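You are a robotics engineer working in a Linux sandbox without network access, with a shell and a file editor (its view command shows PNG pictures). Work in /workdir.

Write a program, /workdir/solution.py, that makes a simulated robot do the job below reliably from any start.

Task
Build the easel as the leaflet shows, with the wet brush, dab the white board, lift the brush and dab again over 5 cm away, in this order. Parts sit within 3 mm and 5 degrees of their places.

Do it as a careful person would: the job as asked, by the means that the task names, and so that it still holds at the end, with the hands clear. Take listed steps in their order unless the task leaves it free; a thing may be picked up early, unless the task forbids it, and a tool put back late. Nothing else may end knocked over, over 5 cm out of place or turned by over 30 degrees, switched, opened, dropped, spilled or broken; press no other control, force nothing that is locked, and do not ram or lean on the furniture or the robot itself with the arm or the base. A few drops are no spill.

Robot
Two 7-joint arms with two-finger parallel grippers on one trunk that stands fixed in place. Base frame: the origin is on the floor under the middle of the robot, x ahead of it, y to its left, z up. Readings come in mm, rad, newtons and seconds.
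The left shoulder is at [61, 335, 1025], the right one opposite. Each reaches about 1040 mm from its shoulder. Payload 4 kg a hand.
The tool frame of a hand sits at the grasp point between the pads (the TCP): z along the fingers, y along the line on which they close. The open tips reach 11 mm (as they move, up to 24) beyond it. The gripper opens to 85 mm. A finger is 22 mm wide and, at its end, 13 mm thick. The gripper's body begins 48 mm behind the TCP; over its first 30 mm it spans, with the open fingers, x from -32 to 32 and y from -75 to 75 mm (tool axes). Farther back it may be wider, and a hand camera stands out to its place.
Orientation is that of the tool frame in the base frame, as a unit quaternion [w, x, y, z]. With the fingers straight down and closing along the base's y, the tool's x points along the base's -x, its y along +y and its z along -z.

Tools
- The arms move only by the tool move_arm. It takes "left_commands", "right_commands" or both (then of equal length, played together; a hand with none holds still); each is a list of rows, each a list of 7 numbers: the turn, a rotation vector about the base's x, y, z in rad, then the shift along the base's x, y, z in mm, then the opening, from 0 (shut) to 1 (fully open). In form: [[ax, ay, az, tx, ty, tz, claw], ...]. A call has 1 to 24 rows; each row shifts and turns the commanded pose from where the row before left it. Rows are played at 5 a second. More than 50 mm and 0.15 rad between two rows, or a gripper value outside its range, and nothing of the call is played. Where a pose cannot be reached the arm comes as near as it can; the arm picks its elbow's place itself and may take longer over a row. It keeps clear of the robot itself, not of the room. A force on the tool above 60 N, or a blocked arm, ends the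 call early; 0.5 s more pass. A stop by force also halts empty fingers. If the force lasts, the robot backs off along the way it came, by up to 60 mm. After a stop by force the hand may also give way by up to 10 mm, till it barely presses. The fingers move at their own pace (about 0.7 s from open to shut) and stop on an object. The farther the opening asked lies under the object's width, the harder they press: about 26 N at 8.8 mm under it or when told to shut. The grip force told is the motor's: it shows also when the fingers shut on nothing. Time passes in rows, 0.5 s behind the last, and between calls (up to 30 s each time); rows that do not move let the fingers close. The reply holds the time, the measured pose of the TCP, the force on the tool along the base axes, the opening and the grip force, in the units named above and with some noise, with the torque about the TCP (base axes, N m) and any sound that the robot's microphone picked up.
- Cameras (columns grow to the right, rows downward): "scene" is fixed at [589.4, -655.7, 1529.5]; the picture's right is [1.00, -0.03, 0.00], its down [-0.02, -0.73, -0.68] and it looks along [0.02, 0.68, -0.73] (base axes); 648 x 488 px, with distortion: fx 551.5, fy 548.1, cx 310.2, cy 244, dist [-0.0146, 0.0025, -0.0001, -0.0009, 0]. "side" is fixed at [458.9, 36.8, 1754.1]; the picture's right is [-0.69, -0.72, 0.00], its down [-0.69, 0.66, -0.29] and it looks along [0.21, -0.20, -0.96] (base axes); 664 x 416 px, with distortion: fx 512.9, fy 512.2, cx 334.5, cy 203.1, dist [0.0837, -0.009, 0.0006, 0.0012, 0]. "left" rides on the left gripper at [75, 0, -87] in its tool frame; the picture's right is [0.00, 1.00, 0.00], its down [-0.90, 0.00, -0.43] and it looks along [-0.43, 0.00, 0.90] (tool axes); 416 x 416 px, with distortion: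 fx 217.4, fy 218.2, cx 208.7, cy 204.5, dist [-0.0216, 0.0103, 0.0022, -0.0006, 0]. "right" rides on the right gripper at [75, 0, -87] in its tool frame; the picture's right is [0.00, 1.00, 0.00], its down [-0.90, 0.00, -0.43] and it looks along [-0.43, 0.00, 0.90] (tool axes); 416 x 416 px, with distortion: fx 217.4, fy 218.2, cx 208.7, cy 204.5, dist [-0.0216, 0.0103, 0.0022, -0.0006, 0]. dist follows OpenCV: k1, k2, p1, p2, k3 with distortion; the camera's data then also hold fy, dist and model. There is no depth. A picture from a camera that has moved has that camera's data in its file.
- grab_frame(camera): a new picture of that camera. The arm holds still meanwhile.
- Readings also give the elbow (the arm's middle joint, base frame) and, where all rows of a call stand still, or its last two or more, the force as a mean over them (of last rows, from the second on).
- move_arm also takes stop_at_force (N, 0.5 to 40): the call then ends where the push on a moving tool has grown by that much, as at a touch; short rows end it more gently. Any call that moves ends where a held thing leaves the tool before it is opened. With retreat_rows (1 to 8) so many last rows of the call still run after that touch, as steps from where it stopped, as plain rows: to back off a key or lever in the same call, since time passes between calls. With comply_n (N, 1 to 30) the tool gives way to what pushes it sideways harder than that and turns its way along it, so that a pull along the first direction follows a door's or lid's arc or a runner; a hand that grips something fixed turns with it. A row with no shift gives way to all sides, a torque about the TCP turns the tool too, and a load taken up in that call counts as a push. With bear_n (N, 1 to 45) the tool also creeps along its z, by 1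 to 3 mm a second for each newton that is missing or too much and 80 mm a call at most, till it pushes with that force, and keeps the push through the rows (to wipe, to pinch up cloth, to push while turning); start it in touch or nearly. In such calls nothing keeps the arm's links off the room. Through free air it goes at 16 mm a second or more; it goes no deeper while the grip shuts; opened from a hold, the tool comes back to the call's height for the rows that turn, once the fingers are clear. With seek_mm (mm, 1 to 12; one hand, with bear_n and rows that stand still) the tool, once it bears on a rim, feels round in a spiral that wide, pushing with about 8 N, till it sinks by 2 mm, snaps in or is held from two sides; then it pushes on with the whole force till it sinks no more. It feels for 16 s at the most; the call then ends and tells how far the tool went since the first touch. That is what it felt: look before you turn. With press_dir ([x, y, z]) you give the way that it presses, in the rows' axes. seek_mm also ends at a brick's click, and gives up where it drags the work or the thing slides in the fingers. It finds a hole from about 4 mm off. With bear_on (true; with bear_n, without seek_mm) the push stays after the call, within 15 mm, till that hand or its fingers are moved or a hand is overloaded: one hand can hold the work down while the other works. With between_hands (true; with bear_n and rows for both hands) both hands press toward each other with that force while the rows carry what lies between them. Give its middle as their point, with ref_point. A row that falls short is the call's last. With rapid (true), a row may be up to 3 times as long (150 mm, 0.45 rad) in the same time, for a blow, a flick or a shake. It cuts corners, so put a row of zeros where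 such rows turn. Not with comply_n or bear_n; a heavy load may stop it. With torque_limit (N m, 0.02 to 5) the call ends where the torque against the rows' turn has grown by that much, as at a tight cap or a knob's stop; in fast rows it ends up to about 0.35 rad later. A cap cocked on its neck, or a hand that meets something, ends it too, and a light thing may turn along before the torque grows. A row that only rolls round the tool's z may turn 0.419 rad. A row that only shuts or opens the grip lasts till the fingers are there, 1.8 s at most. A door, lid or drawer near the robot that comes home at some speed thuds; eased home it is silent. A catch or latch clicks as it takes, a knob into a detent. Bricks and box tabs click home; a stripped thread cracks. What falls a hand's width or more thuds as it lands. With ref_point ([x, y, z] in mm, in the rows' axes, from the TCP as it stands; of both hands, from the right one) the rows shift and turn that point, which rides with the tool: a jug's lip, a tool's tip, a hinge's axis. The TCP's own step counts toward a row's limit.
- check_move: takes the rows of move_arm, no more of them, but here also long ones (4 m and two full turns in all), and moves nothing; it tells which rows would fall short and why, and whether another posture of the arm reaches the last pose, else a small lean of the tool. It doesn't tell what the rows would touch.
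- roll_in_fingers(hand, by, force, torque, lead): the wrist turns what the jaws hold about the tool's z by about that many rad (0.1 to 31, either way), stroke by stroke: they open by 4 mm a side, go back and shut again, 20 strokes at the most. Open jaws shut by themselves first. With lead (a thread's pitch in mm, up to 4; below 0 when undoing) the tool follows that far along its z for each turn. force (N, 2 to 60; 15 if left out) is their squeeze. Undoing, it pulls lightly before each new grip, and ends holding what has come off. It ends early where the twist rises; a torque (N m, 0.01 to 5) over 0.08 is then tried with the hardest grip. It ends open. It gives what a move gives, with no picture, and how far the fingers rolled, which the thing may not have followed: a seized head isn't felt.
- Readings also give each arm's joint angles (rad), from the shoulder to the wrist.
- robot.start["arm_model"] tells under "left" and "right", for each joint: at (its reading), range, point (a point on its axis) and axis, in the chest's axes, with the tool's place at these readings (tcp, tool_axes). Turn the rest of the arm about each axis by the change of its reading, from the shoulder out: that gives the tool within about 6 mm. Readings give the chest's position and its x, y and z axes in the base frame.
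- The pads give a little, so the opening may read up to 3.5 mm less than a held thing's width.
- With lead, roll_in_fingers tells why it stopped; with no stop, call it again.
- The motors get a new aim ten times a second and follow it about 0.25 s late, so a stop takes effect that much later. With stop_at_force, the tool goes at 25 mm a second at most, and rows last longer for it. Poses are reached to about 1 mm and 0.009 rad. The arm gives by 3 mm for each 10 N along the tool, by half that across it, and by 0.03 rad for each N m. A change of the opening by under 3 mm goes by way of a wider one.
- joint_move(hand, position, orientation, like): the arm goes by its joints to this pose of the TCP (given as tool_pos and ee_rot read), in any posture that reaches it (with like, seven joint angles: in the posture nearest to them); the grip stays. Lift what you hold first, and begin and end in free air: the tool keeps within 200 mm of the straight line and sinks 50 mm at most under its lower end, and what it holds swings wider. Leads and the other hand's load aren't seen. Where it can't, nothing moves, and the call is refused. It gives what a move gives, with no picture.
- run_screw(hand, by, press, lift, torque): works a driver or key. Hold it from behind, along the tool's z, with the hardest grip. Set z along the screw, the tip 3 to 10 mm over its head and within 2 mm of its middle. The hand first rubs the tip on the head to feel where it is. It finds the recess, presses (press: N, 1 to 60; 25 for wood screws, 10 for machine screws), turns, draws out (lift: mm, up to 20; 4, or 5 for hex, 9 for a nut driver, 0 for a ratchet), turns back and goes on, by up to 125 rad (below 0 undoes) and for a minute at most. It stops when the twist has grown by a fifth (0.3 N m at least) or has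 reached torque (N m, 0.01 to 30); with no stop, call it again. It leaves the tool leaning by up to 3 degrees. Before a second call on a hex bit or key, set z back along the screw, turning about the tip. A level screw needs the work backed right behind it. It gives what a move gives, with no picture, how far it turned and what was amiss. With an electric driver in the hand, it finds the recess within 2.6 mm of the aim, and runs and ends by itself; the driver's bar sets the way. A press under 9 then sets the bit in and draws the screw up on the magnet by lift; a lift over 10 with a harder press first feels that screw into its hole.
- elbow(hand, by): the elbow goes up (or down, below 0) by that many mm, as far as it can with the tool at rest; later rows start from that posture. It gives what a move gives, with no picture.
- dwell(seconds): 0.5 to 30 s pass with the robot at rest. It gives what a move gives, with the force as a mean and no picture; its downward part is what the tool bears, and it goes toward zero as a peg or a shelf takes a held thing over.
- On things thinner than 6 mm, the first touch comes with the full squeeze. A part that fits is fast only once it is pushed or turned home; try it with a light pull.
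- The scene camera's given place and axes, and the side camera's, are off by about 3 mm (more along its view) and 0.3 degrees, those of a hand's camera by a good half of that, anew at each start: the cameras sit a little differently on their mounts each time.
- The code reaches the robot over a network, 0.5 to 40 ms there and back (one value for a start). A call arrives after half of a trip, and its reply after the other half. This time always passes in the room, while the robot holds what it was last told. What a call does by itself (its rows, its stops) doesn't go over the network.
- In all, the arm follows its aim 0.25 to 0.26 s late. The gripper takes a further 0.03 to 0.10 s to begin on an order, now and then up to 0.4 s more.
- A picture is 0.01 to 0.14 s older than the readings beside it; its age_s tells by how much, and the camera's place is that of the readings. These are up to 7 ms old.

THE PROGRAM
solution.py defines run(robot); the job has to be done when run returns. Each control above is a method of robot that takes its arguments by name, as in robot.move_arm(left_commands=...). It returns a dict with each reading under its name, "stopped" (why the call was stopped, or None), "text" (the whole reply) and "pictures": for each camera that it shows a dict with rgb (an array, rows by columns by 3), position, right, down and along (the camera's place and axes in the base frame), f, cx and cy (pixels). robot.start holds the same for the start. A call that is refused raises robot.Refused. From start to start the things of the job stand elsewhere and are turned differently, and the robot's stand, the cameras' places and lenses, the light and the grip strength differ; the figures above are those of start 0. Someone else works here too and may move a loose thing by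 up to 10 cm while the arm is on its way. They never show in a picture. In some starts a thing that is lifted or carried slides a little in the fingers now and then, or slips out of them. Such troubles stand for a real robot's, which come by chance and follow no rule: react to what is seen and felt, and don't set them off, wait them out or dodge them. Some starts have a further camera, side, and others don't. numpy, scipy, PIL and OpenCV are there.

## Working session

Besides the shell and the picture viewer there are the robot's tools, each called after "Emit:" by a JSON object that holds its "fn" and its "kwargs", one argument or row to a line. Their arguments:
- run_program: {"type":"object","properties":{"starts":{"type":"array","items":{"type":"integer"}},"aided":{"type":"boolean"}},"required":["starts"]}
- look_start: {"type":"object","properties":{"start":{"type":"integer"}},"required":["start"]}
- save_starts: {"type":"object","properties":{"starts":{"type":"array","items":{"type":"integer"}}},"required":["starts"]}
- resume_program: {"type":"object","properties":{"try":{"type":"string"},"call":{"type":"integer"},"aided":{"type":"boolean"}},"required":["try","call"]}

Start 0 reads:
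t: 0.0
left_tool_pos: [435.8, 146.8, 1074.5]
left_ee_rot: [0.0, 0.0, 1.0, 0.0]
left_force: [0.3, 0.8, -0.2]
left_moment: [-0.03, 0.01, -0.03]
left_gripper_width: 85.2
left_grasp_force: 0.1
left_joint angles: [0.147, 0.286, -0.414, 1.454, 0.115, 1.424, 2.578]
left_elbow: [176.2, 322.0, 1430.0]
right_tool_pos: [402.3, -222.6, 1113.1]
right_ee_rot: [0.001, 0.0, 1.0, 0.0]
right_force: [0.0, -0.1, 0.0]
right_moment: [-0.04, -0.02, 0.0]
right_gripper_width: 85.2
right_grasp_force: 0.2
right_joint angles: [-0.663, 0.328, -1.321, 1.503, 0.318, 1.555, 2.491]
right_elbow: [155.7, -417.4, 1424.6]
chest position: [-0.1, -0.1, 1024.9]
chest axes: [[1.0, -0.0004, 0.0], [0.0004, 1.0, 0.0], [0.0, 0.0, 1.0]]
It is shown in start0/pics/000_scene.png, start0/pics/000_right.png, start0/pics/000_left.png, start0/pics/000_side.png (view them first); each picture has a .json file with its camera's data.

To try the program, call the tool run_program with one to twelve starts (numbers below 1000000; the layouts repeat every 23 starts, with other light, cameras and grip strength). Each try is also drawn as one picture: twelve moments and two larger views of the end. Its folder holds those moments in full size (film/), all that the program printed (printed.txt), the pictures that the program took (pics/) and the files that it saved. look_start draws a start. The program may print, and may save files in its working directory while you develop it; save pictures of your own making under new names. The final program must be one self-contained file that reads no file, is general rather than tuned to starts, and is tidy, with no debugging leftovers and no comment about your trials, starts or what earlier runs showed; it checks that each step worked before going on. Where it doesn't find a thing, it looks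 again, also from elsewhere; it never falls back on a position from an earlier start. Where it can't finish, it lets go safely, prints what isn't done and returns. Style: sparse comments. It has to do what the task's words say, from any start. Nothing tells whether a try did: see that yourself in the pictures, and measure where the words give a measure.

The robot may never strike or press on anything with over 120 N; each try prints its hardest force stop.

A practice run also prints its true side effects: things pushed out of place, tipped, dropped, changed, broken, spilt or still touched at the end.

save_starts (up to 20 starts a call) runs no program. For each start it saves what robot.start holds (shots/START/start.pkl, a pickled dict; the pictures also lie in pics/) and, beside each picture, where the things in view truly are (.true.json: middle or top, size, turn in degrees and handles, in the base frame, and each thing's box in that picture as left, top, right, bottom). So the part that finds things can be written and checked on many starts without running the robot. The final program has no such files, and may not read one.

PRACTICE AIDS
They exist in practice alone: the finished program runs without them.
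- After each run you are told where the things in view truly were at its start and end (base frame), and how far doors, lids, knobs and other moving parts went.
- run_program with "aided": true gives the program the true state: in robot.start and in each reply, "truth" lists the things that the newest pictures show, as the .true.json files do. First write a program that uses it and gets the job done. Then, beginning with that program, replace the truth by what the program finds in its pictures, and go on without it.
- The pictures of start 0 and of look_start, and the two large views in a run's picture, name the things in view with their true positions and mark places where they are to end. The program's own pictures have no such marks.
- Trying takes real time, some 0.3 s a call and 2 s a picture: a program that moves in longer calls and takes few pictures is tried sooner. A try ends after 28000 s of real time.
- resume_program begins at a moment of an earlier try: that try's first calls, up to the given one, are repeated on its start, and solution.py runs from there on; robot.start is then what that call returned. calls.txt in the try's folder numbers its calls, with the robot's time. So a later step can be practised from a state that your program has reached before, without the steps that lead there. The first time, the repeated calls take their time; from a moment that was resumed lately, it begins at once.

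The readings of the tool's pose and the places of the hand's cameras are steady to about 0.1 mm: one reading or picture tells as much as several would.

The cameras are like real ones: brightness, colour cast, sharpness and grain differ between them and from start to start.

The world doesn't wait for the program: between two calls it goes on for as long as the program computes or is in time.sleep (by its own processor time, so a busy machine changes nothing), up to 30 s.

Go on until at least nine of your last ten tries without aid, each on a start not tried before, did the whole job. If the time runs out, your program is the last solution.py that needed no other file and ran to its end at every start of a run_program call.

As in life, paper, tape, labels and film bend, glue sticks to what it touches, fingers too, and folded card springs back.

```bash
cd /workdir; ls -laR . | head -50; for f in start0/pics/*.json; do echo $f; cat $f; echo; done; nproc; free -g; python3 -c "import cv2, scipy, numpy; print(cv2.__version__, scipy.__version__, numpy.__version__)"; pip list 2>/dev/null
```

```text
.:
total 16
drwxr-xr-x  4 agent agent 4096 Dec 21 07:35 .
drwxr-xr-x 22 root  root  4096 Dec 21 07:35 ..
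drwxr-xr-x  2 agent agent 4096 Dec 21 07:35 pics
drwxr-xr-x  3 agent agent 4096 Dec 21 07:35 start0

./pics:
total 8
drwxr-xr-x 2 agent agent 4096 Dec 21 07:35 .
drwxr-xr-x 4 agent agent 4096 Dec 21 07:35 ..

./start0:
total 12
drwxr-xr-x 3 agent agent 4096 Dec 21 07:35 .
drwxr-xr-x 4 agent agent 4096 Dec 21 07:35 ..
drwxr-xr-x 2 agent agent 4096 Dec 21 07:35 pics

./start0/pics:
total 1260
drwxr-xr-x 2 agent agent   4096 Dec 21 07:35 .
drwxr-xr-x 3 agent agent   4096 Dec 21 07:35 ..
-rw-r--r-- 1 agent agent    268 Jan  1  1970 000_left.json
-rw-r--r-- 1 agent agent 232792 Jan  1  1970 000_left.png
-rw-r--r-- 1 agent agent    273 Jan  1  1970 000_right.json
-rw-r--r-- 1 agent agent 221815 Jan  1  1970 000_right.png
-rw-r--r-- 1 agent agent    275 Jan  1  1970 000_scene.json
-rw-r--r-- 1 agent agent 410366 Jan  1  1970 000_scene.png
-rw-r--r-- 1 agent agent    271 Jan  1  1970 000_side.json
-rw-r--r-- 1 agent agent 391454 Jan  1  1970 000_side.png
start0/pics/000_left.json
{"position": [360.1, 146.8, 1161.9], "right": [-0.0005, 1.0, 0.0005], "down": [0.9028, 0.0003, 0.43], "along": [0.43, 0.0007, -0.9028], "f": 217.4, "cx": 208.7, "cy": 204.5, "fy": 218.2, "dist": [-0.0216, 0.0103, 0.0022, -0.0006, 0], "model": "radial", "age_s": 0.091}
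start0/pics/000_right.json
{"position": [326.8, -223.0, 1199.5], "right": [-0.0004, 1.0, 0.0007], "down": [0.9022, 0.0001, 0.4311], "along": [0.4311, 0.0008, -0.9022], "f": 217.4, "cx": 208.7, "cy": 204.5, "fy": 218.2, "dist": [-0.0216, 0.0103, 0.0022, -0.0006, 0], "model": "radial", "age_s": 0.093}
start0/pics/000_scene.json
{"position": [589.4, -655.7, 1529.5], "right": [0.9995, -0.0317, 0.0], "down": [-0.0233, -0.7341, -0.6786], "along": [0.0215, 0.6783, -0.7345], "f": 551.5, "cx": 310.2, "cy": 244.0, "fy": 548.1, "dist": [-0.0146, 0.0025, -0.0001, -0.0009, 0], "model": "radial", "age_s": 0.1}
start0/pics/000_side.json
{"position": [458.9, 36.8, 1754.1], "right": [-0.695, -0.719, 0.0], "down": [-0.6877, 0.6648, -0.2915], "along": [0.2096, -0.2026, -0.9566], "f": 512.9, "cx": 334.5, "cy": 203.1, "fy": 512.2, "dist": [0.0837, -0.009, 0.0006, 0.0012, 0], "model": "radial", "age_s": 0.116}
2
               total        used        free      shared  buff/cache   available
Mem:               3           0           3           0           0           3
Swap:              0           0           0
4.12.0 1.16.1 2.3.5
```

View /workdir/start0/pics/000_scene.png

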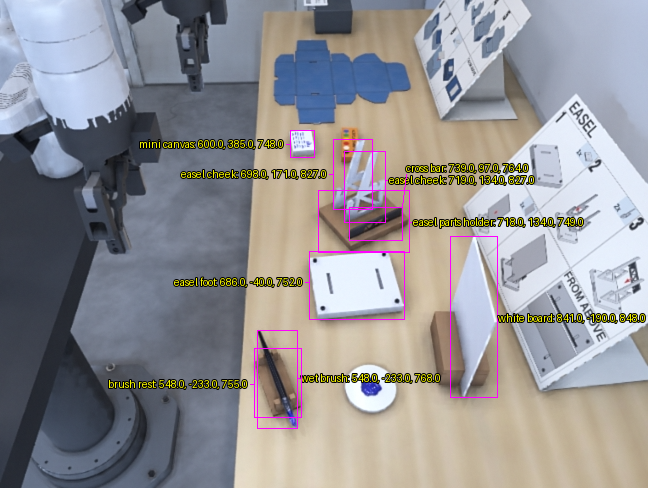

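View /workdir/start0/pics/000_side.png

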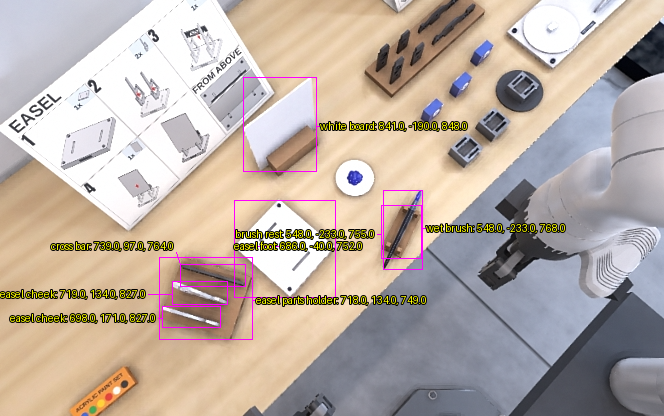

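View /workdir/start0/pics/000_left.png

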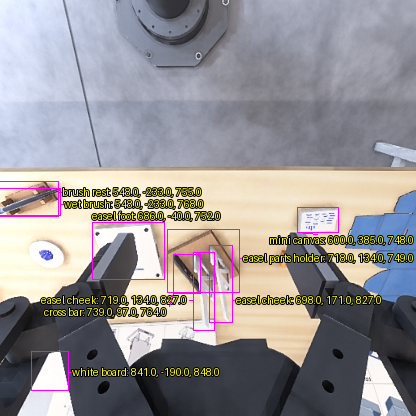

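View /workdir/start0/pics/000_right.png

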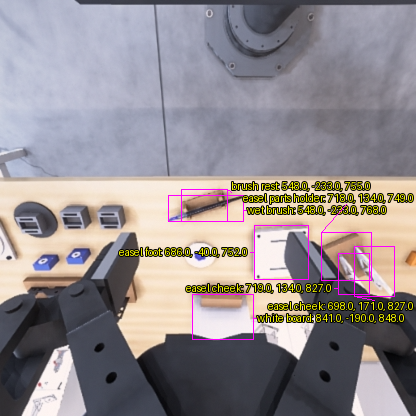

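Emit:
{"fn": "save_starts", "kwargs": {
  "starts": [0,1,2,3,4,5,6,7,8,9,10,11,12,13,14,15,16,17,18,19]
}}

```text
shots/0: start.pkl, pics/000_scene.true.json, pics/000_right.true.json, pics/000_left.true.json, pics/000_side.true.json
shots/1: start.pkl, pics/000_scene.true.json, pics/000_right.true.json, pics/000_left.true.json, pics/000_side.true.json
shots/2: start.pkl, pics/000_scene.true.json, pics/000_right.true.json, pics/000_left.true.json, pics/000_side.true.json
shots/3: start.pkl, pics/000_scene.true.json, pics/000_right.true.json, pics/000_left.true.json, pics/000_side.true.json
shots/4: start.pkl, pics/000_scene.true.json, pics/000_right.true.json, pics/000_left.true.json, pics/000_side.true.json
shots/5: start.pkl, pics/000_scene.true.json, pics/000_right.true.json, pics/000_left.true.json, pics/000_side.true.json
shots/6: start.pkl, pics/000_scene.true.json, pics/000_right.true.json, pics/000_left.true.json, pics/000_side.true.json
shots/7: start.pkl, pics/000_scene.true.json, pics/000_right.true.json, pics/000_left.true.json, pics/000_side.true.json
shots/8: start.pkl, pics/000_scene.true.json, pics/000_right.true.json, pics/000_left.true.json, pics/000_side.true.json
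shots/9: start.pkl, pics/000_scene.true.json, pics/000_right.true.json, pics/000_left.true.json, pics/000_side.true.json
shots/10: start.pkl, pics/000_scene.true.json, pics/000_right.true.json, pics/000_left.true.json, pics/000_side.true.json
shots/11: start.pkl, pics/000_scene.true.json, pics/000_right.true.json, pics/000_left.true.json, pics/000_side.true.json
shots/12: start.pkl, pics/000_scene.true.json, pics/000_right.true.json, pics/000_left.true.json, pics/000_side.true.json
shots/13: start.pkl, pics/000_scene.true.json, pics/000_right.true.json, pics/000_left.true.json, pics/000_side.true.json
shots/14: start.pkl, pics/000_scene.true.json, pics/000_right.true.json, pics/000_left.true.json, pics/000_side.true.json
shots/15: start.pkl, pics/000_scene.true.json, pics/000_right.true.json, pics/000_left.true.json, pics/000_side.true.json
shots/16: start.pkl, pics/000_scene.true.json, pics/000_right.true.json, pics/000_left.true.json, pics/000_side.true.json
shots/17: start.pkl, pics/000_scene.true.json, pics/000_right.true.json, pics/000_left.true.json, pics/000_side.true.json
shots/18: start.pkl, pics/000_scene.true.json, pics/000_right.true.json, pics/000_left.true.json, pics/000_side.true.json
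shots/19: start.pkl, pics/000_scene.true.json, pics/000_right.true.json, pics/000_left.true.json, pics/000_side.true.json
```

Emit:
{"fn": "look_start", "kwargs": {
  "start": 1
}}

```text
t: 0.0
left_tool_pos: [409.9, 208.2, 1114.9]
left_ee_rot: [0.0, 0.0, 1.0, 0.0]
left_force: [-0.8, -1.4, -0.7]
left_moment: [-0.03, 0.0, 0.01]
left_gripper_width: 85.0
left_grasp_force: 0.0
left_joint angles: [-0.185, 0.18, -0.632, 1.477, 0.106, 1.518, 2.697]
left_elbow: [129.4, 349.5, 1437.9]
right_tool_pos: [454.3, -71.2, 1100.3]
right_ee_rot: [0.0, 0.0, 1.0, 0.0]
right_force: [-0.7, -0.9, -0.6]
right_moment: [-0.01, -0.01, 0.02]
right_gripper_width: 85.3
right_grasp_force: 0.0
right_joint angles: [0.391, 0.403, -0.305, 1.196, 0.119, 1.559, 2.466]
right_elbow: [212.6, -272.0, 1414.6]
chest position: [0.1, 0.1, 1024.7]
chest axes: [[1.0, -0.0004, 0.0], [0.0004, 1.0, 0.0], [0.0, 0.0, 1.0]]
pictures: runs/002_start1/pics/000_scene.png, runs/002_start1/pics/000_right.png, runs/002_start1/pics/000_left.png, runs/002_start1/pics/000_side.png
```

Emit:
{"fn": "save_starts", "kwargs": {
  "starts": [20,21,22,23,24,25,26,27,28,29,30,31,32,33,34,35,36,37,38,39]
}}

```text
shots/20: start.pkl, pics/000_scene.true.json, pics/000_right.true.json, pics/000_left.true.json, pics/000_side.true.json
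shots/21: start.pkl, pics/000_scene.true.json, pics/000_right.true.json, pics/000_left.true.json, pics/000_side.true.json
shots/22: start.pkl, pics/000_scene.true.json, pics/000_right.true.json, pics/000_left.true.json, pics/000_side.true.json
shots/23: start.pkl, pics/000_scene.true.json, pics/000_right.true.json, pics/000_left.true.json, pics/000_side.true.json
shots/24: start.pkl, pics/000_scene.true.json, pics/000_right.true.json, pics/000_left.true.json, pics/000_side.true.json
shots/25: start.pkl, pics/000_scene.true.json, pics/000_right.true.json, pics/000_left.true.json, pics/000_side.true.json
shots/26: start.pkl, pics/000_scene.true.json, pics/000_right.true.json, pics/000_left.true.json, pics/000_side.true.json
shots/27: start.pkl, pics/000_scene.true.json, pics/000_right.true.json, pics/000_left.true.json, pics/000_side.true.json
shots/28: start.pkl, pics/000_scene.true.json, pics/000_right.true.json, pics/000_left.true.json, pics/000_side.true.json
shots/29: start.pkl, pics/000_scene.true.json, pics/000_right.true.json, pics/000_left.true.json, pics/000_side.true.json
shots/30: start.pkl, pics/000_scene.true.json, pics/000_right.true.json, pics/000_left.true.json, pics/000_side.true.json
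shots/31: start.pkl, pics/000_scene.true.json, pics/000_right.true.json, pics/000_left.true.json, pics/000_side.true.json
shots/32: start.pkl, pics/000_scene.true.json, pics/000_right.true.json, pics/000_left.true.json, pics/000_side.true.json
shots/33: start.pkl, pics/000_scene.true.json, pics/000_right.true.json, pics/000_left.true.json, pics/000_side.true.json
shots/34: start.pkl, pics/000_scene.true.json, pics/000_right.true.json, pics/000_left.true.json, pics/000_side.true.json
shots/35: start.pkl, pics/000_scene.true.json, pics/000_right.true.json, pics/000_left.true.json, pics/000_side.true.json
shots/36: start.pkl, pics/000_scene.true.json, pics/000_right.true.json, pics/000_left.true.json, pics/000_side.true.json
shots/37: start.pkl, pics/000_scene.true.json, pics/000_right.true.json, pics/000_left.true.json, pics/000_side.true.json
shots/38: start.pkl, pics/000_scene.true.json, pics/000_right.true.json, pics/000_left.true.json, pics/000_side.true.json
shots/39: start.pkl, pics/000_scene.true.json, pics/000_right.true.json, pics/000_left.true.json, pics/000_side.true.json
```

```bash
cd /workdir; ls -R shots/0; cat shots/0/pics/000_scene.true.json; echo; python3 -c "
import pickle
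d=pickle.load(open('shots/0/start.pkl','rb'))
for k,v in d.items():
    if k=='pictures':
        for c,p in v.items(): print(c,{a:(b.shape if hasattr(b,'shape') else b) for a,b in p.items()})
    else: print(k,repr(v))
"
```

```text
shots/0:
pics
start.pkl

shots/0/pics:
000_left.json
000_left.png
000_left.true.json
000_right.json
000_right.png
000_right.true.json
000_scene.json
000_scene.png
000_scene.true.json
000_side.json
000_side.png
000_side.true.json
{"time_s": 0.0, "things": [{"name": "easel foot", "centre": [686.0, -40.0, 752.0], "size": [150.0, 130.0, 23.0], "yaw": -175.0, "tilt": 0, "foot_top_z": [740.0, 763.0], "box": [309, 251, 404, 319]}, {"name": "easel cheek", "centre": [698.0, 171.0, 827.0], "size": [5.0, 88.0, 162.0], "yaw": -60.0, "tilt": 0, "foot_top_z": [746.0, 908.0], "box": [333, 139, 372, 209]}, {"name": "easel cheek", "centre": [719.0, 134.0, 827.0], "size": [5.0, 88.0, 162.0], "yaw": -60.0, "tilt": 0, "foot_top_z": [746.0, 908.0], "box": [344, 151, 385, 222]}, {"name": "cross bar", "centre": [739.0, 97.0, 764.0], "size": [124.0, 5.0, 30.0], "yaw": 30.0, "tilt": 0, "foot_top_z": [749.0, 779.0], "box": [349, 207, 402, 240]}, {"name": "white board", "centre": [841.0, -190.0, 848.0], "size": [152.0, 203.0, 4.0], "yaw": -93.0, "tilt": 90, "foot_top_z": [746.0, 949.0], "box": [450, 236, 497, 397]}, {"name": "wet brush", "centre": [548.0, -233.0, 768.0], "size": [180.0, 12.0, 12.0], "yaw": -71.0, "tilt": 0, "foot_top_z": [762.0, 774.0], "box": [257, 330, 297, 428]}, {"name": "brush rest", "centre": [548.0, -233.0, 755.0], "size": [100.0, 44.0, 30.0], "yaw": -71.0, "tilt": 0, "foot_top_z": [740.0, 770.0], "box": [254, 348, 301, 417]}, {"name": "easel parts holder", "centre": [718.0, 134.0, 749.0], "size": [120.0, 140.0, 18.0], "yaw": -60.0, "tilt": 0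, "foot_top_z": [740.0, 758.0], "box": [318, 190, 409, 252]}, {"name": "mini canvas", "centre": [600.0, 385.0, 748.0], "size": [76.0, 51.0, 17.0], "yaw": -85.0, "tilt": 0, "foot_top_z": [740.0, 757.0], "box": [290, 130, 314, 157]}]}
stopped None
text 't: 0.0\nleft_tool_pos: [435.8, 146.8, 1074.5]\nleft_ee_rot: [0.0, 0.0, 1.0, 0.0]\nleft_force: [0.3, 0.8, -0.2]\nleft_moment: [-0.03, 0.01, -0.03]\nleft_gripper_width: 85.2\nleft_grasp_force: 0.1\nleft_joint angles: [0.147, 0.286, -0.414, 1.454, 0.115, 1.424, 2.578]\nleft_elbow: [176.2, 322.0, 1430.0]\nright_tool_pos: [402.3, -222.6, 1113.1]\nright_ee_rot: [0.001, 0.0, 1.0, 0.0]\nright_force: [0.0, -0.1, 0.0]\nright_moment: [-0.04, -0.02, 0.0]\nright_gripper_width: 85.2\nright_grasp_force: 0.2\nright_joint angles: [-0.663, 0.328, -1.321, 1.503, 0.318, 1.555, 2.491]\nright_elbow: [155.7, -417.4, 1424.6]\nchest position: [-0.1, -0.1, 1024.9]\nchest axes: [[1.0, -0.0004, 0.0], [0.0004, 1.0, 0.0], [0.0, 0.0, 1.0]]'
t 0.0
left_tool_pos [435.8, 146.8, 1074.5]
left_ee_rot [0.0, 0.0, 1.0, 0.0]
left_force [0.3, 0.8, -0.2]
left_moment [-0.03, 0.01, -0.03]
left_gripper_width 85.2
left_grasp_force 0.1
left_joint angles [0.147, 0.286, -0.414, 1.454, 0.115, 1.424, 2.578]
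left_elbow [176.2, 322.0, 1430.0]
right_tool_pos [402.3, -222.6, 1113.1]
right_ee_rot [0.001, 0.0, 1.0, 0.0]
right_force [0.0, -0.1, 0.0]
right_moment [-0.04, -0.02, 0.0]
right_gripper_width 85.2
right_grasp_force 0.2
right_joint angles [-0.663, 0.328, -1.321, 1.503, 0.318, 1.555, 2.491]
right_elbow [155.7, -417.4, 1424.6]
chest position [-0.1, -0.1, 1024.9]
chest axes [[1.0, -0.0004, 0.0], [0.0004, 1.0, 0.0], [0.0, 0.0, 1.0]]
scene {'position': (3,), 'right': (3,), 'down': (3,), 'along': (3,), 'f': 551.5, 'cx': 310.2, 'cy': 244.0, 'fy': 548.1, 'dist': (5,), 'model': 'radial', 'age_s': 0.1, 'rgb': (488, 648, 3)}
right {'position': (3,), 'right': (3,), 'down': (3,), 'along': (3,), 'f': 217.4, 'cx': 208.7, 'cy': 204.5, 'fy': 218.2, 'dist': (5,), 'model': 'radial', 'age_s': 0.093, 'rgb': (416, 416, 3)}
left {'position': (3,), 'right': (3,), 'down': (3,), 'along': (3,), 'f': 217.4, 'cx': 208.7, 'cy': 204.5, 'fy': 218.2, 'dist': (5,), 'model': 'radial', 'age_s': 0.091, 'rgb': (416, 416, 3)}
side {'position': (3,), 'right': (3,), 'down': (3,), 'along': (3,), 'f': 512.9, 'cx': 334.5, 'cy': 203.1, 'fy': 512.2, 'dist': (5,), 'model': 'radial', 'age_s': 0.116, 'rgb': (416, 664, 3)}
arm_model {'left': {'at': [0.14748, 0.28693, -0.41399, 1.45421, 0.11537, 1.42454, 2.57872], 'range': [[-3.05433, 3.05433], [-2.19911, 2.19911], [-3.05433, 3.05433], [0.03491, 2.53073], [-3.05433, 3.05433], [-2.04204, 2.04204], [-3.05433, 3.05433]], 'point': [[60.0, 330.0, -128.4], [60.8, 335.3, 0.0], [120.6, 332.9, 201.8], [176.3, 318.7, 404.3], [347.3, 203.2, 374.6], [435.8, 147.1, 359.2], [435.7, 147.0, 191.7]], 'axis': [[0.0, 0.0, -1.0], [0.1469, 0.9891, 0.0], [0.28, -0.0416, 0.9591], [0.5162, 0.8489, -0.1139], [0.8365, -0.5282, -0.1459], [0.5339, 0.8455, 0.0], [0.0, 0.0001, -1.0]], 'slides': [False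, False, False, False, False, False, False], 'tcp': [435.7, 147.0, 49.7], 'tool_axes': [[-1.0, 0.0003, 0.0], [0.0003, 1.0, 0.0001], [0.0, 0.0001, -1.0]]}, 'right': {'at': [-0.66375, 0.32742, -1.32209, 1.50273, 0.3173, 1.55491, 2.49146], 'range': [[-3.05433, 3.05433], [-2.19911, 2.19911], [-3.05433, 3.05433], [0.03491, 2.53073], [-3.05433, 3.05433], [-2.04204, 2.04204], [-3.05433, 3.05433]], 'point': [[60.0, -330.0, -128.4], [56.7, -334.2, 0.0], [106.0, -380.9, 199.2], [155.7, -417.8, 400.4], [318.0, -286.8, 399.4], [402.2, -222.6, 397.8], [402.3, -222.4, 230.4]], 'axis': [[0.0, 0.0, 1.0], [0.616, 0.7877, 0.0], [-0.2533, 0.1981, -0.9469], [-0.5712, 0.7593, 0.3116], [-0.7961, -0.6049, 0.0146], [-0.605, 0.7962, -0.0004], [-0.0013, -0.0004, 1.0]], 'slides': [False, False, False, False, False, False, False], 'tcp': [402.5, -222.3, 88.3], 'tool_axes': [[-1.0, 0.0004, -0.0013], [0.0004, 1.0, 0.0004], [0.0013, 0.0004, -1.0]]}}
```

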